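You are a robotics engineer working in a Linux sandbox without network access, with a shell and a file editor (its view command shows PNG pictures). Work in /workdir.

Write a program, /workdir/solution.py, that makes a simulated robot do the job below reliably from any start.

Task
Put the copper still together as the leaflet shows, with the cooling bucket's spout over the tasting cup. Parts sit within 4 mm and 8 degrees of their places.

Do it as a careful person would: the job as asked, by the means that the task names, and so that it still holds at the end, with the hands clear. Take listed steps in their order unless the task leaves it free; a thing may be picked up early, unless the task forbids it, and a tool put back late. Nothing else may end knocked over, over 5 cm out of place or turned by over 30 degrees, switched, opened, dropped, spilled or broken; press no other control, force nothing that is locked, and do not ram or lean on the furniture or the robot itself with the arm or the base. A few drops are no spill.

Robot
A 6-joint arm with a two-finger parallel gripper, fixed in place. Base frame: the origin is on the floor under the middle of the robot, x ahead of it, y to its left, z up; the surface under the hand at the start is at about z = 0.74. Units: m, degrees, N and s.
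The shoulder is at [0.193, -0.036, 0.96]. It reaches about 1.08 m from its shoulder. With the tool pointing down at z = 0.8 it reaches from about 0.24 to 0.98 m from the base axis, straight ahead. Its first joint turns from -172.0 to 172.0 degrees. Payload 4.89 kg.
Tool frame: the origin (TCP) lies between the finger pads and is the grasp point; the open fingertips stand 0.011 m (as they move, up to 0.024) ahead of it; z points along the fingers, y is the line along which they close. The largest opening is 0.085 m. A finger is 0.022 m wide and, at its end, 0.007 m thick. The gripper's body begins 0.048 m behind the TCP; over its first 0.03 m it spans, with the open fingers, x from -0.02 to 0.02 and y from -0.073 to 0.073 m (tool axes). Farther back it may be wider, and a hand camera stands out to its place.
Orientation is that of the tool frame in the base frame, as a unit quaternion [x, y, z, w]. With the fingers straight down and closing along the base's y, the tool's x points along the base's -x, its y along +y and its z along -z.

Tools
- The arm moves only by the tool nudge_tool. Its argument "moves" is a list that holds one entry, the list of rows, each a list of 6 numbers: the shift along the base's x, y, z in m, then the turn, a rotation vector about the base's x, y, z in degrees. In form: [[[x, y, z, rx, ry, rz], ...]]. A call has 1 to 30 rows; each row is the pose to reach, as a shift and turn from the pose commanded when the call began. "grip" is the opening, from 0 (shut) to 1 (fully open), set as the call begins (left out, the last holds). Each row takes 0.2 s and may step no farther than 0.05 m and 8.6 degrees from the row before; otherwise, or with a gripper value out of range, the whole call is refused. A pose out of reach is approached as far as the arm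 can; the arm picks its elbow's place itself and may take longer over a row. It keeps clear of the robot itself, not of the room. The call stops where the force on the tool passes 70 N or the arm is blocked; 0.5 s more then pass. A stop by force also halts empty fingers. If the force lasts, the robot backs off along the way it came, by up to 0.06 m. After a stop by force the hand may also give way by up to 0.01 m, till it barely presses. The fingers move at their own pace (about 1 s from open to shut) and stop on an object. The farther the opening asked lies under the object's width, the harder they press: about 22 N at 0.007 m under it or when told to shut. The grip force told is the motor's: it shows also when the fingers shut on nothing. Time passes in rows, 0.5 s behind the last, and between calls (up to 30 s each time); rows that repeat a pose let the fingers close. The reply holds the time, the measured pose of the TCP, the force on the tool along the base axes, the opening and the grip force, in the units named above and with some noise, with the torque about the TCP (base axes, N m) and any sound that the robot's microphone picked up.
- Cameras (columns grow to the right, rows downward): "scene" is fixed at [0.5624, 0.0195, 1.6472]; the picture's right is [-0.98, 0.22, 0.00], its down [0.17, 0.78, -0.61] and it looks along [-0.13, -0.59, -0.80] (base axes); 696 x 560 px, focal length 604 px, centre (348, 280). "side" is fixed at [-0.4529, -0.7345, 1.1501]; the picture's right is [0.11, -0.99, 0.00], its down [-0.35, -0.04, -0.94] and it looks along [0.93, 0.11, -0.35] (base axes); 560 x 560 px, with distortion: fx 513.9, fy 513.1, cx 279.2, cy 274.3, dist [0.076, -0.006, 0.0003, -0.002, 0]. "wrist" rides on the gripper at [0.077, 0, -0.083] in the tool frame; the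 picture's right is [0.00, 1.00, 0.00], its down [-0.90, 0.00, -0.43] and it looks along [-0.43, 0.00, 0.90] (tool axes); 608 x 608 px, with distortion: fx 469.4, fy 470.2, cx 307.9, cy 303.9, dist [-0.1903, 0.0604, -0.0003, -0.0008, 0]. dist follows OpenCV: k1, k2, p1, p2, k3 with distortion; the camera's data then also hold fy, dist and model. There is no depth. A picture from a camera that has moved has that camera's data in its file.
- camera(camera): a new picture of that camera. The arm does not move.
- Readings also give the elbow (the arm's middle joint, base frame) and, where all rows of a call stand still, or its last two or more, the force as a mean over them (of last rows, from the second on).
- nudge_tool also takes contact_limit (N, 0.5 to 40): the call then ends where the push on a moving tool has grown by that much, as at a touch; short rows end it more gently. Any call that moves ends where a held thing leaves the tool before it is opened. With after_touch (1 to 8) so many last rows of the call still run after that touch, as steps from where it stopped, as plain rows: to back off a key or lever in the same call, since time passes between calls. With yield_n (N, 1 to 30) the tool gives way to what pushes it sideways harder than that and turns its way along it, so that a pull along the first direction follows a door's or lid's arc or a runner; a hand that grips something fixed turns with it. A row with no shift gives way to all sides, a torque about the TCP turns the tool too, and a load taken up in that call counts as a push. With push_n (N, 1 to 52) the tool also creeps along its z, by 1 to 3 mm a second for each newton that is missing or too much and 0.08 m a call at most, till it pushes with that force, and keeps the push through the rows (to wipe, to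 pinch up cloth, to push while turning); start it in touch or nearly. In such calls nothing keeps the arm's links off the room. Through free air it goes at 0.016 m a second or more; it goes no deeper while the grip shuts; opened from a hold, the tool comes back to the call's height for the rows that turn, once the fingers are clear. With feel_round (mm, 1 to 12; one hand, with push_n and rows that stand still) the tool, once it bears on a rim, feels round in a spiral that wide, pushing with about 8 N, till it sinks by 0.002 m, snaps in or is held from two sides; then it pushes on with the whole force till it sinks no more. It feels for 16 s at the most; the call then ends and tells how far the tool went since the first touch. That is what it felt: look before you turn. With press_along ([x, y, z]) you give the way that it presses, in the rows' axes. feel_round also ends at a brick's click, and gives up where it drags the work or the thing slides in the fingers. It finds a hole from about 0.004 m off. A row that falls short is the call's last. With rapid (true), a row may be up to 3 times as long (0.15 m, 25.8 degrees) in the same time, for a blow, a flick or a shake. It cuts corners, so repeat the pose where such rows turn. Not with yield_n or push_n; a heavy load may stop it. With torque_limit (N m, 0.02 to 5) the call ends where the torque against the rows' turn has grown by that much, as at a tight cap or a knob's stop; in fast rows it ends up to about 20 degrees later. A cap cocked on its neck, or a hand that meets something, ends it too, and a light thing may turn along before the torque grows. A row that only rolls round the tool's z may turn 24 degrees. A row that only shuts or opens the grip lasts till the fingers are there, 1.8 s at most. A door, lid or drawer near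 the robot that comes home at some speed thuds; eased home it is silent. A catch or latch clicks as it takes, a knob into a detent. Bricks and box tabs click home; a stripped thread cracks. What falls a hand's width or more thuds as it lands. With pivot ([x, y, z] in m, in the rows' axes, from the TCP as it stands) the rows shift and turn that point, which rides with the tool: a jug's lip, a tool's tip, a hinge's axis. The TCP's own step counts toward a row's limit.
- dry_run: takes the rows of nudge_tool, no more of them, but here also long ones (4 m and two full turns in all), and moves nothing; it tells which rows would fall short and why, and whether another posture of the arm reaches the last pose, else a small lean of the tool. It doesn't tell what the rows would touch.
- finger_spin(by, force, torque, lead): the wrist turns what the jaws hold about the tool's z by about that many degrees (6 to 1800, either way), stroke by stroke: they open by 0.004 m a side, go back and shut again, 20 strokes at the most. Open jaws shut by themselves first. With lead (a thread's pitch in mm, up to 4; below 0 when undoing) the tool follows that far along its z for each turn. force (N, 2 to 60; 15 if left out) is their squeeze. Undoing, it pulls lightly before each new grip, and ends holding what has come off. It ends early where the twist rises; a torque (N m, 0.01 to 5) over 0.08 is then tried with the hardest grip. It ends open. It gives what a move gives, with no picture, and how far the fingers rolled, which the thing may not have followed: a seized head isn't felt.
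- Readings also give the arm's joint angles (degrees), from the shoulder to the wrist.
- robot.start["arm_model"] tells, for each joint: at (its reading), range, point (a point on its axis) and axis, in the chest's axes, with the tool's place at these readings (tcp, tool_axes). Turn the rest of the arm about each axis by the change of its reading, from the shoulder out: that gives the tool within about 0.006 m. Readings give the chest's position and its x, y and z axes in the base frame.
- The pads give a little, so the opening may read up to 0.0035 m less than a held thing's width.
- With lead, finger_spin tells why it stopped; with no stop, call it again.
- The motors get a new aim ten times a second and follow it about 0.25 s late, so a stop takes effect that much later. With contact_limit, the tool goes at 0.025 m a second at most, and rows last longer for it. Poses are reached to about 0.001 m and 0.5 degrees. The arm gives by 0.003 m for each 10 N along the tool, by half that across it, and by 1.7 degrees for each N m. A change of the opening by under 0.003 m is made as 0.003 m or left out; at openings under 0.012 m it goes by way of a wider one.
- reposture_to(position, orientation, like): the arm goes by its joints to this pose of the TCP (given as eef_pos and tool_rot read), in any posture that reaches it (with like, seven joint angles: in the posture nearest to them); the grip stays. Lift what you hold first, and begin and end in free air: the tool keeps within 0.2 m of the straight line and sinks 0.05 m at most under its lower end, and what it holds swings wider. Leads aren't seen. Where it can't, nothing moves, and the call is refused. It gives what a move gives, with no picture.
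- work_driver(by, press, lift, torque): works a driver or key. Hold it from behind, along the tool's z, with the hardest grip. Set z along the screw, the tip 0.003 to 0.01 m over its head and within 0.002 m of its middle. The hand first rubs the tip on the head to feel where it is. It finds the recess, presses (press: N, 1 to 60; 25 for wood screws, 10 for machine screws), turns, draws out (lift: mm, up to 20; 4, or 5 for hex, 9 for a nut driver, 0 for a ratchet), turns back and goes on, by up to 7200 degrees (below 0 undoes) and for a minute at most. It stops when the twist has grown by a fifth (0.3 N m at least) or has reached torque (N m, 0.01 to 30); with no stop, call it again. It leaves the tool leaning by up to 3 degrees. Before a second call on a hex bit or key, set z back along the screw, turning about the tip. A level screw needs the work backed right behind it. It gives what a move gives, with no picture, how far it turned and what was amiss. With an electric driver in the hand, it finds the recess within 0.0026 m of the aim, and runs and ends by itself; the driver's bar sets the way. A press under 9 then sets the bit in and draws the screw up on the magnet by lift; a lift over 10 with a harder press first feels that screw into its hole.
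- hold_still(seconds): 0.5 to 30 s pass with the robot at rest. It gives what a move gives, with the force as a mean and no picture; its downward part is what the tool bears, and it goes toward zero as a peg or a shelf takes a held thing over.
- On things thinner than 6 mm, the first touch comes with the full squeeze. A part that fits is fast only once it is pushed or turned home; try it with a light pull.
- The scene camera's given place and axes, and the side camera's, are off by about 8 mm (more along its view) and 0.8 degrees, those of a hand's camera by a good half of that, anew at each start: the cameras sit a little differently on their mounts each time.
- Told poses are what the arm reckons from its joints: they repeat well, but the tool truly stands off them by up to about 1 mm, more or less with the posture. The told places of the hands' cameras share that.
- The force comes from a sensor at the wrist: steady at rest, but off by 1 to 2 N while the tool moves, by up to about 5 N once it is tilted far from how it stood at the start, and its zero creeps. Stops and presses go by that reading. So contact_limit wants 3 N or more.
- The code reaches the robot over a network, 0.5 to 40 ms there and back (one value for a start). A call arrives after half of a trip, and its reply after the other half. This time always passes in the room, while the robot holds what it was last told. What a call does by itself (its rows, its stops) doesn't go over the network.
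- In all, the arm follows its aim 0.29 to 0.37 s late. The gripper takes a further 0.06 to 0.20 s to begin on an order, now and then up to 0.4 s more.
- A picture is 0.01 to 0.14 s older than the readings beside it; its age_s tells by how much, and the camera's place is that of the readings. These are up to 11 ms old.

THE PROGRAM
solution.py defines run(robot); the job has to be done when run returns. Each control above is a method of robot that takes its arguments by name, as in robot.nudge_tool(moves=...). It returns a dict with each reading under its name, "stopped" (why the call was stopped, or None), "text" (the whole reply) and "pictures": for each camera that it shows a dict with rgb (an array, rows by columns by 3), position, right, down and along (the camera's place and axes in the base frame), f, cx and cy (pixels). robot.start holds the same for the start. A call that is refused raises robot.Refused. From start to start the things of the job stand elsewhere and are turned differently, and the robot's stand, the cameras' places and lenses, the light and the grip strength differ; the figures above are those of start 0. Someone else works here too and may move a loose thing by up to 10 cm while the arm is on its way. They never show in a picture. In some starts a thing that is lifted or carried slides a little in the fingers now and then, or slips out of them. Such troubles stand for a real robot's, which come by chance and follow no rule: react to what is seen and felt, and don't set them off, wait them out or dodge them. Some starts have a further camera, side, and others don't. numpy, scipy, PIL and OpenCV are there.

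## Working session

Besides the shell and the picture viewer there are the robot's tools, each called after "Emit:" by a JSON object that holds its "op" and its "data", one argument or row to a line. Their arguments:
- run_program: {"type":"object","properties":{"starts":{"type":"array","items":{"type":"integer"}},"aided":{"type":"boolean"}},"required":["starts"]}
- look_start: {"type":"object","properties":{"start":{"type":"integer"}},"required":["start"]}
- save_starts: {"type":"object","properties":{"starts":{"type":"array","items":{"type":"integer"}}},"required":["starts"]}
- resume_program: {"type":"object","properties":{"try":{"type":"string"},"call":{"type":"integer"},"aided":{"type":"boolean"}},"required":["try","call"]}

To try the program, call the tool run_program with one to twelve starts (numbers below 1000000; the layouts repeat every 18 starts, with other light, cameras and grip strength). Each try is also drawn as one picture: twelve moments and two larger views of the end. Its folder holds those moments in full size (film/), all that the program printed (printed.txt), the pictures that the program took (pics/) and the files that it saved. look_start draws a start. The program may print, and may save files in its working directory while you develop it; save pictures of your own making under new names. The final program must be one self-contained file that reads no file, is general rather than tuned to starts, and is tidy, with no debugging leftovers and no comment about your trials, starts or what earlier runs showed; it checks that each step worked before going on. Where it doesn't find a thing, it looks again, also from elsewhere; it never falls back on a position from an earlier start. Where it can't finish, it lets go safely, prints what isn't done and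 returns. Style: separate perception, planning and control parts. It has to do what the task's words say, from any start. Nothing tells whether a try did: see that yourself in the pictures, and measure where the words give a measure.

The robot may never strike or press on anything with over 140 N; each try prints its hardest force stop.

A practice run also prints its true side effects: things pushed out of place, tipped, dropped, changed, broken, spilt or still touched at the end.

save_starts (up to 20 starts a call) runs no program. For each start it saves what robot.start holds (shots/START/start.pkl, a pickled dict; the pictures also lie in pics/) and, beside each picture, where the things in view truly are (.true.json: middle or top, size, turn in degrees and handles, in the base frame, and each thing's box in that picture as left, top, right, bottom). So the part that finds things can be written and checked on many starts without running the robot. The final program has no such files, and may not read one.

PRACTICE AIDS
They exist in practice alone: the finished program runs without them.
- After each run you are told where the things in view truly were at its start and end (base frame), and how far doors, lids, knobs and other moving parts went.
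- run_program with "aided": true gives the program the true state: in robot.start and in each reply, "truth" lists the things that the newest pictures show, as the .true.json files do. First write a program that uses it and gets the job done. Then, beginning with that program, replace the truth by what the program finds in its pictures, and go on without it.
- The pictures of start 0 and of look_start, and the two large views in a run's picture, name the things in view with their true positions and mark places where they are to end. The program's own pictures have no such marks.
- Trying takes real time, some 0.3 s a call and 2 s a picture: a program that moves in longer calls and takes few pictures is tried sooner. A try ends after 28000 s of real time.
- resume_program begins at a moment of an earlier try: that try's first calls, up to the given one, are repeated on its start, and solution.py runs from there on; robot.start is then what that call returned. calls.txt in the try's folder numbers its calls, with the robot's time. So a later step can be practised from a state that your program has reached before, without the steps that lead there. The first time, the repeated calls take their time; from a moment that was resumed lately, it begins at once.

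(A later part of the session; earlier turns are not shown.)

```bash
cd /workdir && cat src/a_head.py src/b_shape.py src/c_kit.py
```

```text
"""Assemble the copper still as its leaflet shows.

The file has five parts: geometry, the shapes of the kit, perception, planning and control.
Shapes are written in millimetres; everything else is in metres, degrees and newtons.
"""
from dataclasses import dataclass, field
from functools import cached_property, lru_cache
from itertools import islice, product

import cv2
import numpy as np
from scipy import ndimage
from scipy.spatial import ConvexHull, cKDTree
from scipy.spatial.transform import Rotation

MM = 0.001
UP = np.array([0.0, 0.0, 1.0])


# ======================================================================================
# Geometry
# ======================================================================================

def pose(position=(0, 0, 0), yaw=0.0, pitch=0.0, roll=0.0):
    """A 4x4 pose: turned about x, then y, then z, then shifted."""
    matrix = np.eye(4)
    matrix[:3, :3] = Rotation.from_euler("xyz", [roll, pitch, yaw], degrees=True).as_matrix()
    matrix[:3, 3] = position
    return matrix


def inverse(matrix):
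    result = np.eye(4)
    result[:3, :3] = matrix[:3, :3].T
    result[:3, 3] = -matrix[:3, :3].T @ matrix[:3, 3]
    return result


def apply(matrix, points):
    return np.asarray(points, float) @ matrix[:3, :3].T + matrix[:3, 3]


def shifted(matrix, shift):
    result = matrix.copy()
    result[:3, 3] += shift
    return result


def twisted(matrix, twist, pivot):
    """The pose after a shift twist[:3] and a turn twist[3:] (radians) about a pivot."""
    turn = Rotation.from_rotvec(twist[3:]).as_matrix()
    result = np.eye(4)
    result[:3, :3] = turn @ matrix[:3, :3]
    result[:3, 3] = turn @ (matrix[:3, 3] - pivot) + pivot + twist[:3]
    return result


def unit(vectors):
    vectors = np.asarray(vectors, float)
    return vectors / np.maximum(np.linalg.norm(vectors, axis=-1, keepdims=True), 1e-12)


def wrap(angle, period=360.0):
    return (angle + period / 2) % period - period / 2


def heading(vector):
    return float(np.degrees(np.arctan2(vector[1], vector[0])))


def direction(angle):
    return np.array([np.cos(np.radians(angle)), np.sin(np.radians(angle)), 0.0])


def yaw_of(matrix):
    return heading(matrix[:3, 0])


def angle_between(first, second):
    return float(np.degrees(np.arccos(np.clip(unit(first) @ unit(second), -1, 1))))


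def tilt_of(matrix):
    return angle_between(matrix[:3, 2], UP)


def turn_between(first, second):
    """The shortest rotation vector (radians) that takes one direction to another."""
    return unit(np.cross(first, second)) * np.radians(angle_between(first, second))


def rotation_between(first, second):
    """The rotation vector (radians) that takes one pose's axes to another's."""
    return Rotation.from_matrix(second[:3, :3] @ first[:3, :3].T).as_rotvec()


def apart(first, second):
    """How far two poses are from each other, with a turn counted as a length too."""
    return max(np.linalg.norm(second[:3, 3] - first[:3, 3]),
               0.3 * np.linalg.norm(rotation_between(first, second)))


def blend(first, second, share):
    """A pose on the straight way from one pose to another."""
    twist = np.r_[second[:3, 3] - first[:3, 3], rotation_between(first, second)]
    return twisted(first, share * twist, first[:3, 3])


def perpendiculars(axis):
    first = unit(np.cross([0.0, 1.0, 0.0] if abs(axis[1]) < 0.9 else [1.0, 0.0, 0.0], axis))
    return first, np.cross(axis, first)


WOOD, COPPER, BRASS, IRON, SLATE, WHITE, BLUE, WALNUT = MATERIALS = range(8)


class Shape:
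    """A rigid body made of cone-shaped bands and boxes.

    It tells which of its edges face an eye, where rays hit it and how far points are from it.
    """

    SPACING = 2.0 * MM

    def __init__(self):
        self._bands, self._boxes, self._edges, self._flanks, self._skin = [], [], [], [], []

    def lathe(self, material, profile, at=(0, 0, 0), axis=UP, rims=True):
        """Add a body of revolution.

        The profile lists (radius, height) with the solid on its left; a third entry changes the
        material from that point on.
        """
        origin, axis = np.array(at, float) * MM, unit(axis)
        first, second = perpendiculars(axis)
        points = np.array([point[:2] for point in profile], float) * MM
        steps = np.diff(points, axis=0)
        normals = unit(np.c_[steps[:, 1], -steps[:, 0]])
        materials = []
        for point in profile[:-1]:
            material = point[2] if len(point) > 2 else material
            materials.append(material)

        def spokes(radius, spacing):
            count = max(12, int(2 * np.pi * radius / spacing))
            angles = np.arange(count)[:, None] * 2 * np.pi / count
            return np.cos(angles) * first + np.sin(angles) * second

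        for start, step, normal, stuff in zip(points, steps, normals, materials):
            self._bands.append([*origin, *axis, *start, *step, *normal, stuff])
            count = max(1, round(np.linalg.norm(step) / self.SPACING))
            for index, share in enumerate((np.arange(count) + 0.5) / count):
                radius, height = start + share * step
                if abs(normal[0]) > 0.05:
                    self._flanks.append([*(origin + height * axis), *axis, radius, *normal])
                if index % 2 == 0:
                    for out in spokes(radius, 2 * self.SPACING):
                        self._skin.append([*(origin + height * axis + radius * out),
                                           *(normal[0] * out + normal[1] * axis), stuff])
        closed = np.allclose(points[0], points[-1])
        for index in range(0 if closed else 1, len(steps) if rims else 0):
            (radius, height), before, after = points[index], normals[index - 1], normals[index]
            sharp = before @ after < 0.8 or materials[index - 1] != materials[index]
            for out in spokes(radius, self.SPACING):
                self._edges.append([*(origin + height * axis + radius * out), *np.cross(axis, out),
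                                    *(before[0] * out + before[1] * axis),
                                    *(after[0] * out + after[1] * axis), sharp])
        return self

    def tube(self, material, path, radius):
        for start, end in zip(np.array(path, float)[:-1], np.array(path, float)[1:]):
            length = np.linalg.norm(end - start)
            self.lathe(material, [(0, 0), (radius, 0), (radius, length), (0, length)],
                       start, end - start, rims=False)
        return self

    def box(self, material, low, high, lean=0.0):
        """Add a box, leaning back about the x axis by the given angle."""
        low, high = np.array(low, float) * MM, np.array(high, float) * MM
        axes = pose(roll=-lean)[:3, :3].T
        middle, half = (low + high) / 2 @ axes, (high - low) / 2
        self._boxes.append([*middle, *half, *axes.ravel(), material])

        def spread(k, spacing):
            count = int(np.clip(2 * half[k] / spacing, 1, 90))
            return ((np.arange(count) + 0.5) / count * 2 - 1) * half[k]

        for i, j, k in ((0, 1, 2), (1, 2, 0), (2, 0, 1)):
            for a in (-1, 1):
                face = middle + a * half[i] * axes[i]
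                for b in (-1, 1):
                    for along in spread(k, 1.5 * self.SPACING):
                        self._edges.append([*(face + b * half[j] * axes[j] + along * axes[k]),
                                            *axes[k], *(a * axes[i]), *(b * axes[j]), True])
                for u in spread(j, 4 * self.SPACING):
                    for v in spread(k, 4 * self.SPACING):
                        self._skin.append([*(face + u * axes[j] + v * axes[k]), *(a * axes[i]),
                                           material])
        return self

    def done(self):
        self.bands = np.array(self._bands, float).reshape(-1, 13)
        self.boxes = np.array(self._boxes, float).reshape(-1, 16)
        self.edges = np.array(self._edges, float).reshape(-1, 13)
        self.flanks = np.array(self._flanks, float).reshape(-1, 9)
        self.skin = np.array(self._skin, float).reshape(-1, 7)
        self.cloud = np.vstack([self.skin[:, :3], self.edges[:, :3]])
        self.middle = (self.cloud.min(axis=0) + self.cloud.max(axis=0)) / 2
        self.reach = np.linalg.norm(self.cloud - self.middle, axis=1).max() + 2 * MM
        return self

    def outline(self, eye):
        """Points, tangents and outward normals of the creases and contours that face the eye."""
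        edges, flanks = self.edges, self.flanks
        to_eye = unit(eye - edges[:, :3])
        before = np.sum(to_eye * edges[:, 6:9], axis=1)
        after = np.sum(to_eye * edges[:, 9:12], axis=1)
        crease = (edges[:, 12] > 0) & (before > 0) & (after > 0)
        edges = edges[crease | (before * after < 0)]
        points, tangents = [edges[:, :3]], [edges[:, 3:6]]
        normals = [unit(edges[:, 6:9] + edges[:, 9:12])]

        centre, axis = flanks[:, :3], flanks[:, 3:6]
        radius, outward, upward = flanks[:, 6:7], flanks[:, 7:8], flanks[:, 8:9]
        height = np.sum((eye - centre) * axis, axis=1, keepdims=True)
        level = eye - centre - height * axis
        cosine = (radius - upward * height / outward) / (
            np.linalg.norm(level, axis=1, keepdims=True) + 1e-9)
        real = np.abs(cosine[:, 0]) < 1
        sine = np.sqrt(np.maximum(1 - cosine ** 2, 0))
        for side in (-1, 1):
            out = cosine * unit(level) + side * sine * np.cross(axis, unit(level))
            points.append((centre + radius * out)[real])
            tangents.append((outward * axis - upward * out)[real])
            normals.append((outward * out + upward * axis)[real])
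        return np.vstack(points), np.vstack(tangents), np.vstack(normals)

    def cast(self, eye, rays):
        """For unit rays from the eye: the distance to the first hit and the material there."""
        depth, stuff = np.full(len(rays), np.inf), np.full(len(rays), -1)
        to_middle = self.middle - eye
        near = np.flatnonzero(to_middle @ to_middle - (rays @ to_middle) ** 2 < self.reach ** 2)
        if not len(near):
            return depth, stuff
        hits = np.hstack([self._hit_bands(eye, rays[near]), self._hit_boxes(eye, rays[near])])
        depth[near] = hits.min(axis=1)
        stuff[near] = np.r_[self.bands[:, -1], self.boxes[:, -1]][hits.argmin(axis=1)]
        stuff[np.isinf(depth)] = -1
        return depth, stuff

    def _hit_bands(self, eye, rays):
        offset, axis = eye - self.bands[:, :3], self.bands[:, 3:6]
        radius, height, d_radius, d_height, outward, upward = self.bands[:, 6:12].T
        eye_height, climb = np.sum(offset * axis, axis=1), rays @ axis.T
        a, b = 1 - climb ** 2, rays @ offset.T - eye_height * climb
        c = np.sum(offset ** 2, axis=1) - eye_height ** 2
        k = outward * radius + upward * (height - eye_height)
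        qa = outward ** 2 * a - (upward * climb) ** 2
        qb = outward ** 2 * b + upward * climb * k
        root = np.sqrt(np.maximum(qb ** 2 - qa * (outward ** 2 * c - k ** 2), 0))
        best = np.full(a.shape, np.inf)
        for sign in (-1, 1):
            t = (sign * root - qb) / np.where(np.abs(qa) < 1e-12, 1e-12, qa)
            across = np.sqrt(np.maximum((a * t + 2 * b) * t + c, 0)) - radius
            along = eye_height + t * climb - height
            share = (across * d_radius + along * d_height) / (d_radius ** 2 + d_height ** 2)
            hit = ((t > 0) & (t < best) & (share >= 0) & (share <= 1)
                   & (np.abs(outward * across + upward * along) < 1e-6))
            best[hit] = t[hit]
        return best

    def _in_boxes(self, vectors):
        """Vectors, one for each box, in the axes of their boxes."""
        return np.einsum("bij,...bj->...bi", self.boxes[:, 6:15].reshape(-1, 3, 3), vectors)

    def _hit_boxes(self, eye, rays):
        rays = self._in_boxes(np.repeat(rays[:, None], len(self.boxes), axis=1))
        rays = np.where(np.abs(rays) < 1e-9, 1e-9, rays)
        middle = self._in_boxes(self.boxes[:, :3] - eye) / rays
        half = self.boxes[:, 3:6] / np.abs(rays)
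        enter, leave = (middle - half).max(axis=2), (middle + half).min(axis=2)
        return np.where((enter < leave) & (enter > 0), enter, np.inf)

    def distance(self, points):
        """The distance of each point from the surface."""
        offset = points[:, None] - self.bands[:, :3]
        along = np.sum(offset * self.bands[:, 3:6], axis=2)
        across = np.sqrt(np.maximum(np.sum(offset ** 2, axis=2) - along ** 2, 0)) - self.bands[:, 6]
        along = along - self.bands[:, 7]
        d_radius, d_height = self.bands[:, 8], self.bands[:, 9]
        share = (across * d_radius + along * d_height) / (d_radius ** 2 + d_height ** 2)
        share = np.clip(share, 0, 1)
        to_bands = np.hypot(across - share * d_radius, along - share * d_height)
        beyond = np.abs(self._in_boxes(points[:, None] - self.boxes[:, :3])) - self.boxes[:, 3:6]
        to_boxes = np.linalg.norm(np.maximum(beyond, 0), axis=2) + np.minimum(beyond.max(axis=2), 0)
        return np.hstack([to_bands, to_boxes]).min(axis=1)


def cast(bodies, eye, rays):
    """The first hits of rays on bodies, which are (shape, pose) pairs: distances and materials."""
    depth, stuff = np.full(len(rays), np.inf), np.full(len(rays), -1)
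    for shape, place in bodies:
        hit, material = shape.cast(apply(inverse(place), eye), rays @ place[:3, :3])
        stuff = np.where(hit < depth, material, stuff)
        depth = np.minimum(depth, hit)
    return depth, stuff


# ======================================================================================
# The kit, the things around it and the hand
# ======================================================================================

TABLE = 0.74
TOLD_MOUNT = pose((0.0769, 0, -0.0834), pitch=-25.47) @ pose(yaw=90)

FIRE, TRAY, SAUCER = np.array([-65, 12, 0]), np.array([80, 12, 0]), np.array([80, -46, 0])
LEG_ANGLES, LEG_CIRCLE, PIPE_SPAN = (90, 210, 330), 50.5, 145


def collar(outer, inner, foot, top, chamfer=0.0):
    mouth = [(inner + chamfer, top), (inner, top - chamfer)] if chamfer else [(inner, top)]
    return [(outer, foot), (outer, top), *mouth, (inner, foot), (outer, foot)]


def base_shape():
    shape = Shape().box(SLATE, (-133.5, -78.7, 0), (133.5, 79.3, 20))
    shape.lathe(BRASS, collar(25.4, 22.5, 20, 26.1, 2.0), FIRE)
    shape.lathe(BRASS, collar(20.0, 17.3, 20, 26.1, 2.0), SAUCER)
    for angle in LEG_ANGLES:
        shape.lathe(BRASS, collar(8.2, 5.1, 20, 29, 2.6), FIRE + LEG_CIRCLE * direction(angle))
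        foot = TRAY + 27 * direction(angle)
        shape.tube(IRON, [foot + 20 * UP, foot + 90 * UP], 3.35)
    tray = [(0, 90), (33.45, 90), (33.45, 100), (32.8, 100), (30.2, 97.2), (30.2, 93), (0, 93)]
    return shape.lathe(IRON, tray, TRAY).done()


def burner_shape():
    return Shape().lathe(BRASS, [(0, 0), (19.8, 0), (21.2, 1.6), (21.2, 28.4), (9, 28.4),
                                 (7.5, 26.8), (7.5, 14), (0, 14)]).done()


def cup_shape():
    return Shape().lathe(WHITE, [(0, 0), (14.5, 0), (15.5, 1.8), (18.6, 39.4, BLUE), (19.2, 39.85),
                                 (19.2, 40.75), (18.3, 41.3), (17.4, 40.75), (17.1, 39.8, WHITE),
                                 (14, 3), (0, 3)]).done()


def wick_shape():
    return Shape().lathe(BRASS, [(0, 0), (5, 0), (6.1, 1.2), (6.1, 10.3), (11, 10.3), (11, 20.2),
                                 (3.2, 22.6, WHITE), (3.2, 28), (2.2, 29), (0, 29)]).done()


def trivet_shape():
    shape = Shape().lathe(IRON, collar(46.8, 44, 54, 70))
    for angle in LEG_ANGLES:
        shape.lathe(IRON, [(0, 0), (2.3, 0), (3.85, 3), (3.85, 65), (0, 65)],
                    LEG_CIRCLE * direction(angle))
    return shape.done()


def boiler_shape():
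    return Shape().lathe(COPPER, [
        (0, 0), (41.2, 0), (42.6, 1.5), (42.6, 8), (52.3, 8), (55.3, 20), (57.2, 31),
        (57.2, 38.3, BRASS), (57.2, 39.7, COPPER), (55.2, 47), (50, 58), (42.6, 67.6), (35, 74.6),
        (24.3, 80.5), (24.3, 100.3), (22.6, 100.3), (21.8, 97), (21.8, 60), (0, 60)]).done()


def dome_shape():
    return Shape().lathe(COPPER, [
        (0, 0), (18.6, 0), (19.9, 1.5), (19.9, 14), (25.1, 14), (25.1, 17), (23.3, 17),
        (25.7, 21.7), (28.6, 31.7), (27.2, 40.7), (22.3, 48.7), (15.2, 55), (10.2, 62.2, BRASS),
        (10.2, 76), (9.6, 76), (7.1, 73.4), (7.1, 62, COPPER), (0, 62)]).done()


def bucket_shape():
    shape = Shape().lathe(COPPER, [
        (0, 0), (27.2, 0), (29, 1.4), (29, 28.8, BRASS), (29, 29.8, COPPER), (29, 65.4, BRASS),
        (29, 66.3, COPPER), (29, 85), (26.9, 85), (26.2, 82), (26.2, 3), (0, 3)])
    spout = [(0, -28, 17.2), (0, -54.5, 15.7), (0, -57.5, 12.7), (0, -57.5, 6)]
    return shape.tube(BRASS, spout, 2.85).done()


def coil_shape():
    shape = Shape().lathe(COPPER, [(0, 0), (20, 0), (20, 64), (0, 64)], rims=False)
    shape.lathe(BRASS, [(20.8, 67.5), (24.9, 67.5), (24.9, 74), (28.4, 74), (28.4, 77.2),
                        (20.8, 77.2), (20.8, 67.5)])
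    shape.lathe(BRASS, [(0, 77), (10.25, 77), (10.25, 105.3), (9.95, 105.3), (6.8, 103.2),
                        (6.8, 91), (0, 91)])
    shape.box(BRASS, (-20.7, -2.8, 74), (20.7, 2.8, 77.2))
    return shape.box(BRASS, (-2.8, -20.7, 74), (2.8, 20.7, 77.2)).done()


def pipe_shape():
    shape = Shape().lathe(BRASS, [(0, 35), (5.7, 35), (5.7, 51), (8.65, 51), (8.65, 77.4),
                                  (5.8, 77.4), (3.7, 75.3), (3.7, 59), (0, 59)])
    path = [(8, 0, 63.2), (51, 0, 74.4), (58, 0, 74.4), (130, 0, 62), (137.5, 0, 58.4),
            (142.5, 0, 53), (PIPE_SPAN, 0, 45), (PIPE_SPAN, 0, 0)]
    return shape.tube(COPPER, path, 5.7).done()


def thermometer_shape():
    return Shape().lathe(WHITE, [(0, 0), (1.5, 0), (2.9, 3), (2.9, 18), (15.9, 18), (15.9, 29),
                                 (14.9, 30.3), (0, 30.3)]).done()


def stand_shape():
    shape = Shape().box(WALNUT, (-19.4, -26.9, 0), (254.6, 26.9, 11.8))
    for x, outer, inner, top in ((0, 11.75, 7, 59), (PIPE_SPAN, 11.75, 7, 24), (190, 8.7, 4, 30),
                                 (235, 12.4, 8, 23)):
        shape.lathe(WALNUT, collar(outer, inner, 11.8, top), (x, 0, 0))
    return shape.done()


def leaflet_shape():
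    shape = Shape().box(WHITE, (-210, -1, 1), (210, 1, 306), lean=30)
    return shape.box(WHITE, (-210, 2, 0), (210, 191, 2)).done()


@dataclass(frozen=True)
class Handle:
    """A stretch of a part that the pads can pinch (mm), the directions to pinch it along and a cost."""

    start: tuple
    end: tuple
    width: float
    closings: tuple
    cost: float = 0.0


def rod(start, end, width, cost=0.0, period=360):
    """A round handle."""
    along = unit(np.subtract(end, start))
    closings = [Rotation.from_rotvec(angle * along, degrees=True).apply(perpendiculars(along)[0])
                for angle in range(0, period, 15)]
    return Handle(start, end, width, tuple(map(tuple, closings)), cost)


def waist(foot, top, width, cost=0.0, period=15):
    """A round handle on a part's own axis."""
    return rod((0, 0, foot), (0, 0, top), width, cost, period)


def trivet_handles():
    for angle in (0, 30, 60):
        out = direction(angle)
        yield Handle(tuple(45.4 * out + 54 * UP), tuple(45.4 * out + 70 * UP), 4,
                     (tuple(out), tuple(-out)))
    yield rod((0, LEG_CIRCLE, 20), (0, LEG_CIRCLE, 46), 7.7, 4)


def pipe_handles():
    yield rod((60, 0, 74.1), (84, 0, 69.9), 11.4)
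    yield rod((24, 0, 67.4), (48, 0, 73.6), 11.4, 3)
    yield rod((100, 0, 67.2), (124, 0, 63), 11.4, 3)
    yield rod((PIPE_SPAN, 0, 20), (PIPE_SPAN, 0, 44), 11.4, 4)


@dataclass(eq=False)
class Part:
    """A thing on the table.

    It is the same after a turn by its period (0 if it is round). A part of the still has its seat
    (mm) on a host, goes into it by the depth, and is held by one of its handles.
    """

    name: str
    shape: Shape
    period: int = 360
    host: "Part" = None
    seat: tuple = (0, 0, 0)
    depth: float = 0.0
    handles: tuple = ()


BASE = Part("still base", base_shape())
STAND = Part("pipe stand", stand_shape())
LEAFLET = Part("leaflet", leaflet_shape())
BURNER = Part("spirit burner", burner_shape(), 0, BASE, FIRE + 20 * UP, 6, (waist(2, 28, 42.4),))
CUP = Part("tasting cup", cup_shape(), 0, BASE, SAUCER + 20 * UP, 6,
           (waist(24, 40, 38), waist(4, 24, 34, 2)))
WICK = Part("wick holder", wick_shape(), 0, BURNER, 17.7 * UP, 10, (waist(10.3, 20.2, 22),))
TRIVET = Part("trivet", trivet_shape(), 120, BASE, FIRE + 20 * UP, 9, tuple(trivet_handles()))
BOILER = Part("boiler", boiler_shape(), 0, TRIVET, 62 * UP, 8, (waist(81, 100, 48.6),))
DOME = Part("dome", dome_shape(), 0, BOILER, 86.2 * UP, 14,
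            (waist(62.5, 76, 20.4), waist(27, 37, 57, 3)))
BUCKET = Part("cooling bucket", bucket_shape(), 360, BASE, TRAY + 93 * UP, 7,
              (waist(55, 85, 58, 0, 360), waist(20, 55, 58, 2, 360)))
COIL = Part("coil", coil_shape(), 90, BUCKET, 11 * UP, 74,
            (waist(79, 105, 20.5, 0, 90), waist(30, 60, 40, 4, 90)))
PIPE = Part("swan neck", pipe_shape(), 360, DOME, 26.8 * UP, 15, tuple(pipe_handles()))
THERMOMETER = Part("thermometer", thermometer_shape(), 0, PIPE, 59 * UP, 18,
                   (waist(18, 30, 31.8), waist(3, 17, 5.8, 3)))

STEPS = (BURNER, CUP, WICK, TRIVET, BOILER, DOME, BUCKET, COIL, PIPE, THERMOMETER)
LARGEST_FIRST = (BOILER, BUCKET, PIPE, TRIVET, COIL, DOME, BURNER, CUP, THERMOMETER, WICK)
COVERS = {BURNER: (WICK, BOILER), CUP: (BUCKET,), WICK: (BOILER,), TRIVET: (BOILER,),
          BOILER: (DOME,), DOME: (PIPE,), BUCKET: (COIL,), COIL: (PIPE,), PIPE: (THERMOMETER,)}


def fingertip(gap):
    """How far the fingertips stand ahead of the TCP at an opening."""
    link = 57.15 * MM
    return 24 * MM - link + np.sqrt(link ** 2 - (gap / 2 - 5.5 * MM) ** 2)


@lru_cache(maxsize=None)
def hand_boxes(gap_mm):
    """The hand as boxes in the tool frame (mm): rows of low and high corners, the pads first."""
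    half, tip = gap_mm / 2, fingertip(gap_mm * MM) / MM
    boxes = []
    for width, inner, outer, back, front in (
            (11, half, half + 7.5, tip - 38, tip),
            (8, half + 6, half + 14, tip - 40, tip - 8),
            (14, half + 2, half + 26, tip - 62, tip - 32),
            (19.5, half / 2 + 4, half + 22, -70, tip - 38),
            (14, 20, max(half + 32, 66), -100, tip - 52)):
        boxes += [(-width, inner, back, width, outer, front),
                  (-width, -outer, back, width, -inner, front)]
    boxes += [(-20, -40, -80, 20, 40, -48), (-38, -43, -150, 38, 43, -78),
              (64, -16, -116, 104, 16, -75), (30, -8, -135, 80, 8, -95),
              (-64, -22, -115, -36, 22, -58)]
    return np.array(boxes, float)


@lru_cache(maxsize=None)
def hand_shape(gap_mm):
    """The hand, a little oversized, as far as it can hide things from its own camera."""
    shape = Shape()
    for box in hand_boxes(gap_mm)[:11]:
        shape.box(IRON, box[:3] - 1.2, box[3:] + 1.2)
    return shape.done()
```

```bash
cd /workdir && cat src/d_view.py src/e_find.py
```

```text
# ======================================================================================
# Perception
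# ======================================================================================

# How the materials look beside the table's wood: logarithms of red over green, blue over green and
# green. Each row is one mode with its share, mean, spreads and correlations.
PALETTE = (
    (WOOD, 1.0, (0.00, 0.00, -0.05), (0.025, 0.035, 0.25), (-0.4, -0.2, -0.1)),
    (COPPER, 0.1, (0.81, -0.03, -2.35), (0.178, 0.189, 0.30), (-0.2, -0.1, -0.7)),
    (COPPER, 0.5, (0.49, -0.40, -1.16), (0.083, 0.138, 0.21), (-0.7, -0.4, 0.2)),
    (COPPER, 0.4, (0.31, -0.16, -0.61), (0.122, 0.109, 0.42), (-0.8, -0.6, 0.7)),
    (BRASS, 0.3, (0.12, -0.47, -0.84), (0.067, 0.191, 0.29), (-0.3, 0.1, 0.1)),
    (BRASS, 0.7, (0.03, -0.38, -0.11), (0.036, 0.125, 0.32), (-0.5, -0.3, -0.1)),
    (IRON, 0.6, (0.00, 0.03, -1.18), (0.060, 0.097, 0.32), (-0.8, -0.4, 0.3)),
    (IRON, 0.4, (-0.15, 0.23, -0.93), (0.029, 0.031, 0.27), (-0.3, -0.2, 0.2)),
    (SLATE, 1.0, (-0.24, 0.28, -0.39), (0.026, 0.028, 0.20), (-0.3, 0.1, 0.0)),
    (WHITE, 0.2, (-0.08, 0.14, -0.35), (0.078, 0.117, 0.21), (-0.9, 0.0, 0.0)),
    (WHITE, 0.8, (-0.17, 0.21, 0.05), (0.027, 0.033, 0.39), (-0.3, 0.0, 0.3)),
    (BLUE, 1.0, (-0.20, 0.41, -0.46), (0.053, 0.077, 0.18), (-0.7, 0.2, -0.2)),
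    (WALNUT, 0.2, (0.21, -0.02, -1.39), (0.097, 0.087, 0.35), (-0.5, -0.8, 0.4)),
    (WALNUT, 0.8, (0.05, 0.17, -0.74), (0.048, 0.036, 0.20), (-0.5, -0.4, 0.2)))
TONE_LOW, TONE_STEP, TONE_BINS = np.array([-0.6, -1.1, -3.0]), np.array([0.02, 0.02, 0.1]), 90


@lru_cache(maxsize=None)
def palette_table():
    """For each tone, how well each material explains it beside the best one, from 0 to 255."""
    tones = TONE_LOW + TONE_STEP * (np.indices([TONE_BINS] * 3).reshape(3, -1).T + 0.5)
    odds = np.zeros((len(tones), len(MATERIALS)), np.float32)
    for material, share, mean, spreads, (ab, ac, bc) in PALETTE:
        cover = np.outer(spreads, spreads) * [[1, ab, ac], [ab, 1, bc], [ac, bc, 1]]
        square = np.sum((tones - mean) @ np.linalg.inv(cover) * (tones - mean), axis=1)
        odds[:, material] += share * np.exp(-square / 2) / np.sqrt(np.linalg.det(cover))
    return (255 * np.sqrt(odds / np.maximum(odds.max(axis=1, keepdims=True), 0.05))).astype(np.uint8)


class Camera:
    """What is learnt about the hand camera: its mount in the tool frame and its colour cast."""

    TINTS = (np.arange(0.0, 0.4, 0.01), np.arange(-0.5, -0.1, 0.01))

    def __init__(self):
        self.mount = TOLD_MOUNT.copy()
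        self.counts = 0

    def learn(self, tones):
        self.counts = self.counts + np.histogram2d(*tones[::4, ::4, :2].reshape(-1, 2).T,
                                                   self.TINTS)[0]

    def wood(self):
        """The commonest warm tint so far, which is that of the table."""
        peak = np.unravel_index(ndimage.gaussian_filter(self.counts, 1).argmax(), self.counts.shape)
        return np.array([edges[index] + 0.005 for edges, index in zip(self.TINTS, peak)])


class View:
    """One picture of the hand camera, with the tool's pose and the bodies that ride with it."""

    def __init__(self, picture, camera, gap):
        told = pose(picture["position"])
        axes = np.array([picture["right"], picture["down"], picture["along"]], float).T
        told[:3, :3] = Rotation.from_matrix(axes).as_matrix()
        self.camera, self.tool = camera, told @ inverse(TOLD_MOUNT)
        self.hand = [(hand_shape(round(gap / MM)), self.tool)]
        self.focal = np.array([picture["f"], picture.get("fy", picture["f"])], float)
        self.centre = np.array([picture["cx"], picture["cy"]], float)
        self.lens = np.array(picture.get("dist", np.zeros(5)), float)
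        self.rgb = np.ascontiguousarray(picture["rgb"])
        self.size = np.array(self.rgb.shape[1::-1])
        camera.learn(self.tones())

    @property
    def pose(self):
        return self.tool @ self.camera.mount

    @property
    def eye(self):
        return self.pose[:3, 3]

    def tones(self):
        red, green, blue = cv2.split(
            np.log(cv2.GaussianBlur(self.rgb.astype(np.float32), (0, 0), 0.8) + 8))
        return np.dstack([red - green, blue - green, green])

    @cached_property
    def materials(self):
        """For each pixel, how well each material explains its colour, from 0 to 255."""
        tones, tint = self.tones(), self.camera.wood()
        wood = np.abs(tones[..., :2] - tint).max(axis=2) < 0.03
        light = np.median(tones[wood, 2]) if wood.mean() > 0.03 else np.median(tones[..., 2])
        bins = np.clip((tones - [*tint, light] - TONE_LOW) / TONE_STEP, 0, TONE_BINS - 1).astype(int)
        return palette_table()[bins @ [TONE_BINS ** 2, TONE_BINS, 1]]

    @cached_property
    def smooth(self):
        """The picture with its dark tones lifted and its grain evened out."""
        return cv2.GaussianBlur(np.sqrt(self.rgb.astype(np.float32) + 20) * 16, (0, 0), 0.7)

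    def project(self, points):
        local = apply(inverse(self.pose), points)
        depth = np.maximum(local[..., 2], 1e-6)
        x, y = local[..., 0] / depth, local[..., 1] / depth
        k1, k2, p1, p2, k3 = self.lens
        square = np.minimum(x * x + y * y, 2.0)
        gain = 1 + square * (k1 + square * (k2 + square * k3))
        bent = np.stack([x * gain + 2 * p1 * x * y + p2 * (square + 2 * x * x),
                         y * gain + 2 * p2 * x * y + p1 * (square + 2 * y * y)], axis=-1)
        return bent * self.focal + self.centre

    def rays(self, pixels):
        matrix = np.array([[self.focal[0], 0, self.centre[0]], [0, self.focal[1], self.centre[1]],
                           [0, 0, 1]])
        flat = cv2.undistortPoints(np.array(pixels, float).reshape(-1, 1, 2), matrix, self.lens)
        return unit(np.c_[flat[:, 0], np.ones(len(flat))]) @ self.pose[:3, :3].T

    def inside(self, pixels, margin=3):
        return np.all((pixels > margin) & (pixels < self.size - 1 - margin), axis=-1)

    def cast(self, bodies, rays):
        return cast(bodies, self.eye, rays)

    def sees(self, points, bodies=()):
        """Which points lie in the picture, hidden neither by the bodies nor by the hand."""
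        seen = self.inside(self.project(points))
        offsets = points[seen] - self.eye
        depth, _ = self.cast([*bodies, *self.hand], unit(offsets))
        seen[seen] = depth > np.linalg.norm(offsets, axis=1) - 0.3 * MM
        return seen


def sample(image, pixels):
    """Bilinear samples of an image at a two-dimensional array of pixels."""
    return cv2.remap(image, pixels.astype(np.float32), None, cv2.INTER_LINEAR,
                     borderMode=cv2.BORDER_REPLICATE)


class Contour:
    """The edges of a posed shape that one view should show, and the search for them.

    Those that are round about the shape's own axis tell nothing of its turn about that axis.
    """

    STEP = 0.5
    FAINT = 3.0

    def __init__(self, view, shape, place, others=()):
        points, tangents, normals = shape.outline(apply(inverse(place), view.eye))
        seen = view.sees(apply(place, points + 0.15 * MM * normals), [(shape, place), *others])
        self.view, self.share = view, float(seen.mean())
        self.points, self.tangents = points[seen], tangents[seen]
        self.round = np.abs(np.cross(points, normals)[seen, 2]) < 1e-9

    def __len__(self):
        return len(self.points)

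    def lines(self, place):
        """Each edge point in space and in the picture, with the picture's normal to the edge."""
        points = apply(place, self.points)
        pixels = self.view.project(points)
        along = unit(self.view.project(points + 1e-4 * self.tangents @ place[:3, :3].T) - pixels)
        return points, pixels, np.c_[-along[:, 1], along[:, 0]]

    def strengths(self, pixels, normals, reach):
        """How clear an edge of the right direction is at offsets along the normals."""
        offsets = np.arange(-reach - 2 * self.STEP, reach + 2.5 * self.STEP, self.STEP)
        line = pixels[:, None] + offsets[:, None] * normals[:, None]
        along = np.c_[normals[:, 1], -normals[:, 0]][:, None]
        left, middle, right = (sample(self.view.smooth, line + k * along) for k in (-1, 0, 1))
        mean = (left + middle + right) / 3
        across = np.linalg.norm(mean[:, 2:] - mean[:, :-2], axis=2) / (2 * self.STEP)
        sideways = np.linalg.norm(right - left, axis=2)[:, 1:-1] / 2
        return offsets[1:-1], across * across ** 2 / (across ** 2 + 4 * sideways ** 2 + 1e-6)

    def match(self, place, spread):
        """The nearest clear edge in the picture for each point: its offset and its weight."""
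        points, pixels, normals = self.lines(place)
        offsets, strength = self.strengths(pixels, normals, np.ceil(2.5 * spread))
        before, here, after = strength[:, :-2], strength[:, 1:-1], strength[:, 2:]
        peak = (here > before) & (here >= after)
        bend = np.minimum(before + after - 2 * here, -1e-6)
        where = offsets[1:-1] + self.STEP * np.clip((before - after) / (2 * bend), -1, 1)
        clear = here ** 2 / (here ** 2 + (2 * self.FAINT) ** 2)
        weight = peak * clear * np.exp(-0.5 * (where / spread) ** 2)
        total = weight.sum(axis=1)
        offset = np.sum(weight * where, axis=1) / (total + 1e-9)
        slopes = np.stack([np.sum((self.view.project(points + 1e-5 * axis) - pixels) * normals,
                                  axis=1) / 1e-5 for axis in np.eye(3)], axis=1)
        idle = unit(np.cross(UP, self.points)) @ place[:3, :3].T * self.round[:, None]
        slopes -= idle * np.sum(slopes * idle, axis=1, keepdims=True)
        return points, slopes, offset, total / (total + 0.3)


def twist_rows(points, slopes, pivot):
    return np.hstack([slopes, np.cross(points - pivot, slopes)])


SLIDE = np.array([0.02, 0.02, 0, 0, 0, 0])
SLIDE_AND_TURN = np.array([0.02, 0.02, 0, 0, 0, 0.3])
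ANY_WAY = np.array([0.02, 0.02, 0.02, 0.3, 0.3, 0.3])


def fit(shape, place, views, freedom, others=(), spreads=(4, 2.5, 1.5, 1.0, 0.7), axes=np.eye(3)):
    """Move a shape till its edges lie on those in the pictures.

    The freedom gives the likely size of the shift along and the turn about each of the axes.
    """
    basis = np.kron(np.eye(2), axes) * freedom
    for spread in spreads:
        contours = [c for c in (Contour(v, shape, place, others) for v in views) if len(c) > 5]
        for _ in range(4 if contours else 0):
            pivot = apply(place, shape.middle)
            normal, right = 30 * np.eye(6), np.zeros(6)
            for contour in contours:
                points, slopes, offset, weight = contour.match(place, spread)
                rows = twist_rows(points, slopes, pivot) @ basis
                normal += (rows.T * weight) @ rows
                right += (rows.T * weight) @ offset
            place = twisted(place, 1.4 * basis @ np.linalg.solve(normal, right), pivot)
    return place


def calibrate(camera, bodies, views, spreads=(8, 5, 3, 2, 1.5, 1.0, 1.0)):
    """Find the hand camera's true mount from views of things that stand on the table.

    Moves the mount and returns the things' poses.
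    """
    places = [place for _, place in bodies]
    free = np.diag(SLIDE_AND_TURN)[:, [0, 1, 5]]
    count = 6 + 3 * len(bodies)
    for spread in spreads:
        contours = [(index, Contour(view, shape, places[index]))
                    for index, (shape, _) in enumerate(bodies) for view in views]
        for _ in range(4):
            normal, right = 30 * np.eye(count), np.zeros(count)
            for index, contour in contours:
                if len(contour) < 20:
                    continue
                view = contour.view
                points, slopes, offset, weight = contour.match(places[index], spread)
                rows = np.zeros((len(points), count))
                rows[:, :6] = -twist_rows(points, slopes, view.eye) @ np.kron(
                    np.eye(2), view.tool[:3, :3]) * ANY_WAY
                rows[:, 6 + 3 * index:9 + 3 * index] = twist_rows(
                    points, slopes, places[index][:3, 3]) @ free
                normal += (rows.T * weight) @ rows
                right += (rows.T * weight) @ offset
            step = 1.4 * np.linalg.solve(normal, right)
            camera.mount = twisted(camera.mount, step[:6] * ANY_WAY, camera.mount[:3, 3])
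            places = [twisted(place, free @ step[6 + 3 * index:9 + 3 * index], place[:3, 3])
                      for index, place in enumerate(places)]
    return places


class Evidence:
    """A coarse picture of what known bodies leave unexplained in a view.

    Its channels are the materials, with wood standing for all that looks as expected, and a last
    one that tells where the hand is out of the way.
    """

    STEP = 3

    def __init__(self, view, known):
        self.view, self.known = view, list(known)

    @cached_property
    def picture(self):
        view = self.view
        pixels = np.dstack(np.meshgrid(*(np.arange(0, size, self.STEP) for size in view.size)))
        rays, size = view.rays(pixels), (*pixels.shape[:2], 1)
        colours = view.materials[::self.STEP, ::self.STEP].astype(np.float32)
        stuff = np.maximum(view.cast(self.known, rays)[1], WOOD).reshape(size)
        expected = np.take_along_axis(colours, stuff, axis=2)
        colours *= 1 - expected / 255
        colours[..., WOOD] = expected[..., 0]
        free = ndimage.binary_erosion(np.isinf(view.cast(view.hand, rays)[0]).reshape(size[:2]))
        return (np.dstack([colours, np.full(size, 255)]) * free[..., None]).astype(np.uint8)

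    def at(self, pixels):
        return cv2.remap(self.picture, (pixels / self.STEP).astype(np.float32), None,
                         cv2.INTER_LINEAR)


def spread_sample(skin, count):
    """Some points of a skin, with the rarer materials given more than their share."""
    kinds = skin[:, 6].astype(int)
    chance = np.bincount(kinds)[kinds] ** -0.5
    return skin[np.random.default_rng(0).choice(len(skin), count, p=chance / chance.sum())]


def align(shape, place, clues, ranges, pivot, axes=np.eye(3)):
    """Move a shape by up to the ranges, along and about the axes, till it covers its colours.

    The pivot of the turns is a point of the shape.
    """
    skin = spread_sample(shape.skin, 400)
    stuff, steps = skin[:, 6].astype(int), np.linspace(-1, 1, 61)
    clues = [clue for clue in clues
             if clue.view.inside(clue.view.project(apply(place, skin[:, :3]))).mean() > 0.2]
    ways = (np.kron(np.eye(2), axes) * ranges).T[np.flatnonzero(ranges)]
    for scale in (1.0, 0.7, 0.25):
        for way in ways:
            moves = np.array([twisted(place, step * scale * way, apply(place, pivot))
                              for step in steps])
            turns = moves[:, :3, :3].transpose(0, 2, 1)
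            points, normals = skin[:, :3] @ turns + moves[:, None, :3, 3], skin[:, 3:6] @ turns
            score = -0.3 * steps ** 2
            for clue in clues:
                facing = np.clip(4 * np.sum(unit(clue.view.eye - points) * normals, axis=2), 0, 1)
                found = clue.at(clue.view.project(points)) / 255
                own = found[:, np.arange(len(skin)), stuff]
                gain = 0.3 - np.maximum(found[..., WOOD], 0.6 * (1 - own))
                score += np.sum(facing * gain * (found[..., -1] > 0.99), axis=1)
            place = moves[ndimage.gaussian_filter1d(score, 0.7).argmax()]
    return place


class TableMap:
    """The outline of the table, a convex polygon, as far as the views have shown it."""

    def __init__(self):
        steps = np.arange(-1.4, 1.4, 0.01)
        self.points = np.dstack([*np.meshgrid(steps, steps), np.full((len(steps),) * 2, TABLE)])
        self.balance, self.outline = np.zeros(self.points.shape[:2]), np.zeros((0, 2))

    def add(self, view):
        pixels = view.project(self.points)
        seen = view.inside(pixels) & (np.linalg.norm(self.points - view.eye, axis=2) < 0.8)
        seen[seen] = view.sees(self.points[seen])
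        self.balance += seen * (sample(view.materials[..., WOOD], pixels) / 255 - 0.6)
        labels, number = ndimage.label(ndimage.binary_opening(self.balance > 0, iterations=2))
        if number:
            largest = labels == 1 + np.bincount(labels.ravel())[1:].argmax()
            self.outline = cv2.convexHull(self.points[largest][:, :2].astype(np.float32))[:, 0]


def depth_inside(polygon, points):
    """How far points lie inside a convex polygon that runs anticlockwise."""
    if len(polygon) < 3:
        return np.full(np.shape(points)[:-1], -np.inf)
    along = unit(np.roll(polygon, -1, axis=0) - polygon)
    inward = np.c_[-along[:, 1], along[:, 0]]
    return np.min(np.asarray(points)[..., :2] @ inward.T - np.sum(polygon * inward, axis=1), axis=-1)


class Votes:
    """For a grid of points over the table, the materials that the views show in line with them.

    Things are sought on the table and, up to a given height, on top of others.
    """

    CELL, LAYER, LAYERS, BLOCK = 4 * MM, 8 * MM, 15, 8

    def __init__(self, clues, area, margin, height):
        self.lifts = range(0, 1 + int(height / self.LAYER), 2)
        self.area, self.low = area, area.min(axis=0) - margin
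        blocks = np.ceil((area.max(axis=0) + margin - self.low) / self.CELL / self.BLOCK).astype(int)
        knots = np.dstack(np.meshgrid(*((np.arange(n) + 0.5) * self.BLOCK - 0.5 for n in blocks)))
        self.size, self.layers = blocks * self.BLOCK, self.LAYERS + self.lifts[-1]
        total = np.zeros((self.layers, *self.size[::-1], len(MATERIALS) + 1), np.uint16)
        for clue, layer in product(clues, range(self.layers)):
            level = np.full(knots.shape[:2], TABLE + (layer + 0.5) * self.LAYER)
            pixels = clue.view.project(np.dstack([self.low + knots * self.CELL, level]))
            rows, columns = np.nonzero(clue.view.inside(pixels, -60))
            if len(rows):
                top, left = rows.min(), columns.min()
                pixels = cv2.resize(pixels[top:rows.max() + 1, left:columns.max() + 1], None,
                                    fx=self.BLOCK, fy=self.BLOCK)
                patch = total[layer, top * self.BLOCK:, left * self.BLOCK:]
                patch[:len(pixels), :pixels.shape[1]] += clue.at(pixels)
        count = total[..., -1].astype(np.float32) + 60
        self.shares = np.stack([(255 * (total[..., m] / count)).astype(np.uint8) for m in MATERIALS])

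    def peaks(self, shape, rest, yaws, number):
        """The likeliest poses of a shape that rests in a given way, each with a rough score."""
        points, stuff, weights = pattern(shape, rest.tobytes())
        stride, plane = int(np.clip(shape.reach / 0.04, 1, 3)), self.size.prod()
        cells = np.dstack(np.meshgrid(*(np.arange(0, n, stride) for n in self.size)))
        inside = depth_inside(self.area, self.low + cells * self.CELL) > 0
        layers = stuff * self.layers + (points[:, 2] // self.LAYER).astype(int)
        starts = np.add.outer(plane * np.array(self.lifts), cells[inside] @ [1, self.size[0]])
        scores = np.zeros((len(yaws), len(self.lifts), *inside.shape), np.float32)
        for score, yaw in zip(scores, yaws):
            shifts = np.round(apply(pose(yaw=yaw), points)[:, :2] / self.CELL).astype(int)
            offsets = layers * plane + shifts @ [1, self.size[0]]
            sums = np.zeros((2, *starts.shape), np.float32)
            for offset, material, weight in zip(offsets, stuff, weights):
                sums[int(material == WOOD)] += weight * self.shares.take(starts + offset, mode="clip")
            score[:, inside] = sums[0] * sums[1] / 255 ** 2
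        summits = scores == ndimage.maximum_filter(scores, (3, 3, 7, 7), mode=("wrap", *["nearest"] * 3))
        summits &= scores > 0.01
        return [(scores[turn, lift, row, column],
                 pose((*(self.low + cells[row, column] * self.CELL),
                       TABLE + self.lifts[lift] * self.LAYER), yaws[turn]) @ rest)
                for turn, lift, row, column
                in np.argwhere(summits)[np.argsort(-scores[summits])[:number]]]


@lru_cache(maxsize=None)
def pattern(shape, rest_bytes, count=150):
    """Points on and around a resting shape with the materials that views from above show there."""
    rest = np.frombuffer(rest_bytes).reshape(4, 4)
    low = apply(rest, shape.skin[:, :3])[:, 2] < Votes.LAYERS * Votes.LAYER
    points = apply(rest, spread_sample(shape.skin[low], 12 * count)[:, :3])
    angles = 2.4 * np.arange(11 * count)[:, None]
    points[count:, :2] += np.hstack([np.cos(angles), np.sin(angles)]) * max(0.012, shape.reach / 14)
    points[:, 2] = (np.clip(points[:, 2] // Votes.LAYER, 0, Votes.LAYERS - 1) + 0.5) * Votes.LAYER
    shares = np.zeros((len(points), len(MATERIALS)))
    for eye in [0.6 * UP] + [0.55 * UP + 0.25 * direction(angle) for angle in range(0, 360, 60)]:
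        _, stuff = shape.cast(apply(inverse(rest), eye), unit(points - eye) @ rest[:3, :3])
        shares[np.arange(len(points)), np.maximum(stuff, WOOD)] += 1
    index, stuff = np.nonzero(shares >= 3)
    weights = shares[index, stuff] ** 2
    for side in (stuff == WOOD, stuff != WOOD):
        weights[np.flatnonzero(side)[count:]] = 0
        weights[side] /= weights[side].sum()
    used = weights > 0
    return points[index[used]], stuff[used], weights[used].astype(np.float32)


def likeness(shape, place, views, others=()):
    """How well the views bear out a shape at a pose: about 0.6 to 1 if it is there.

    The score joins edges, colours and the clearness of the surroundings. It is None where the
    views show too little of that place to tell.
    """
    edges, colours, borders, shown = [], [], [], 0.0
    for view in views:
        contour = Contour(view, shape, place, others)
        if len(contour) < 10:
            continue
        edges.append(contour.match(place, 1.0)[3])
        outline = contour.lines(place)[1]
        low, high = outline.min(axis=0), outline.max(axis=0)
        step = max(1, int(np.sqrt(np.prod(high - low + 1) / 900)))
        low, high = np.maximum(low - 4 * step, 0), np.minimum(high + 4 * step, view.size - 1)
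        pixels = np.dstack(np.meshgrid(*(np.arange(int(a), int(b), step) for a, b in zip(low, high))))
        rays = view.rays(pixels)
        (depth, stuff), (behind, other), (hand, _) = (
            view.cast(bodies, rays) for bodies in ([(shape, place)], others, view.hand))
        seen = view.materials[pixels[..., 1], pixels[..., 0]].reshape(len(rays), -1) / 255
        own = (depth < behind) & np.isinf(hand)
        with_it, without = (seen[np.arange(len(rays)), np.maximum(m, WOOD)] for m in (stuff, other))
        colours.append((with_it * (1 - without))[own & (stuff != other)])
        body = np.isfinite(depth).reshape(pixels.shape[:2])
        ring = ndimage.binary_dilation(body, iterations=4) & ~ndimage.binary_dilation(body)
        borders.append(1 - (seen[:, np.unique(stuff[own])].max(axis=1, initial=0)
                            * (1 - without))[ring.ravel() & np.isinf(hand)])
        shown += contour.share
    if shown < 0.15:
        return None
    return float(np.prod([np.mean(np.concatenate([[0.7], *values]))
                          for values in (edges, colours, borders)]) / 0.7)


def shows_turn(shape, place, views, others):
    """Whether the views bear out the edges that tell how a shape is turned about its own axis."""
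    contours = [Contour(view, shape, place, others) for view in views]
    weights = np.concatenate([[], *(c.match(place, 1.0)[3][~c.round] for c in contours if len(c))])
    return len(weights) > 15 and weights.mean() > 0.45


def best_of(options):
    """Of (score, pose) pairs, that with the highest score."""
    return max(options, key=lambda option: option[0])


def find_in_hand(shape, place, view, others):
    """The pose of a pinched shape that may have slid between the pads, with its score.

    The score is 0 where other things hide too much of it.
    """
    if len(Contour(view, shape, place, others)) < 0.5 * len(Contour(view, shape, place)):
        return 0.0, place
    axes, freedom = view.tool[:3, :3], np.array([0.01, 0.003, 0.01, 0.05, 0.2, 0.05])

    def tried(start, spreads, handicap=0.0):
        found = fit(shape, start, [view], freedom, others, spreads, axes)
        return (likeness(shape, found, [view], others) or 0.0) - handicap, found

    options = [tried(place, (2, 1.2, 0.8)), tried(place, (8, 5, 3, 2, 1.2, 0.8), 0.03)]
    if best_of(options)[0] < 0.55:
        slid = align(shape, place, [Evidence(view, others)], np.array([0.015, 0, 0.015, 0, 0.8, 0]),
                     apply(inverse(place), view.tool[:3, 3]), axes)
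        options.append(tried(slid, (8, 5, 3, 2, 1.2, 0.8), 0.06))
    if best_of(options)[0] < 0.4:
        pinch = apply(view.tool, 0.012 * UP)
        options += [tried(twisted(place, np.r_[0, 0, 0, angle * axes[:, 1]], pinch),
                          (8, 5, 3, 2, 1.2, 0.8), 0.1) for angle in np.linspace(-0.9, 0.9, 10)]
    return best_of(options)
```

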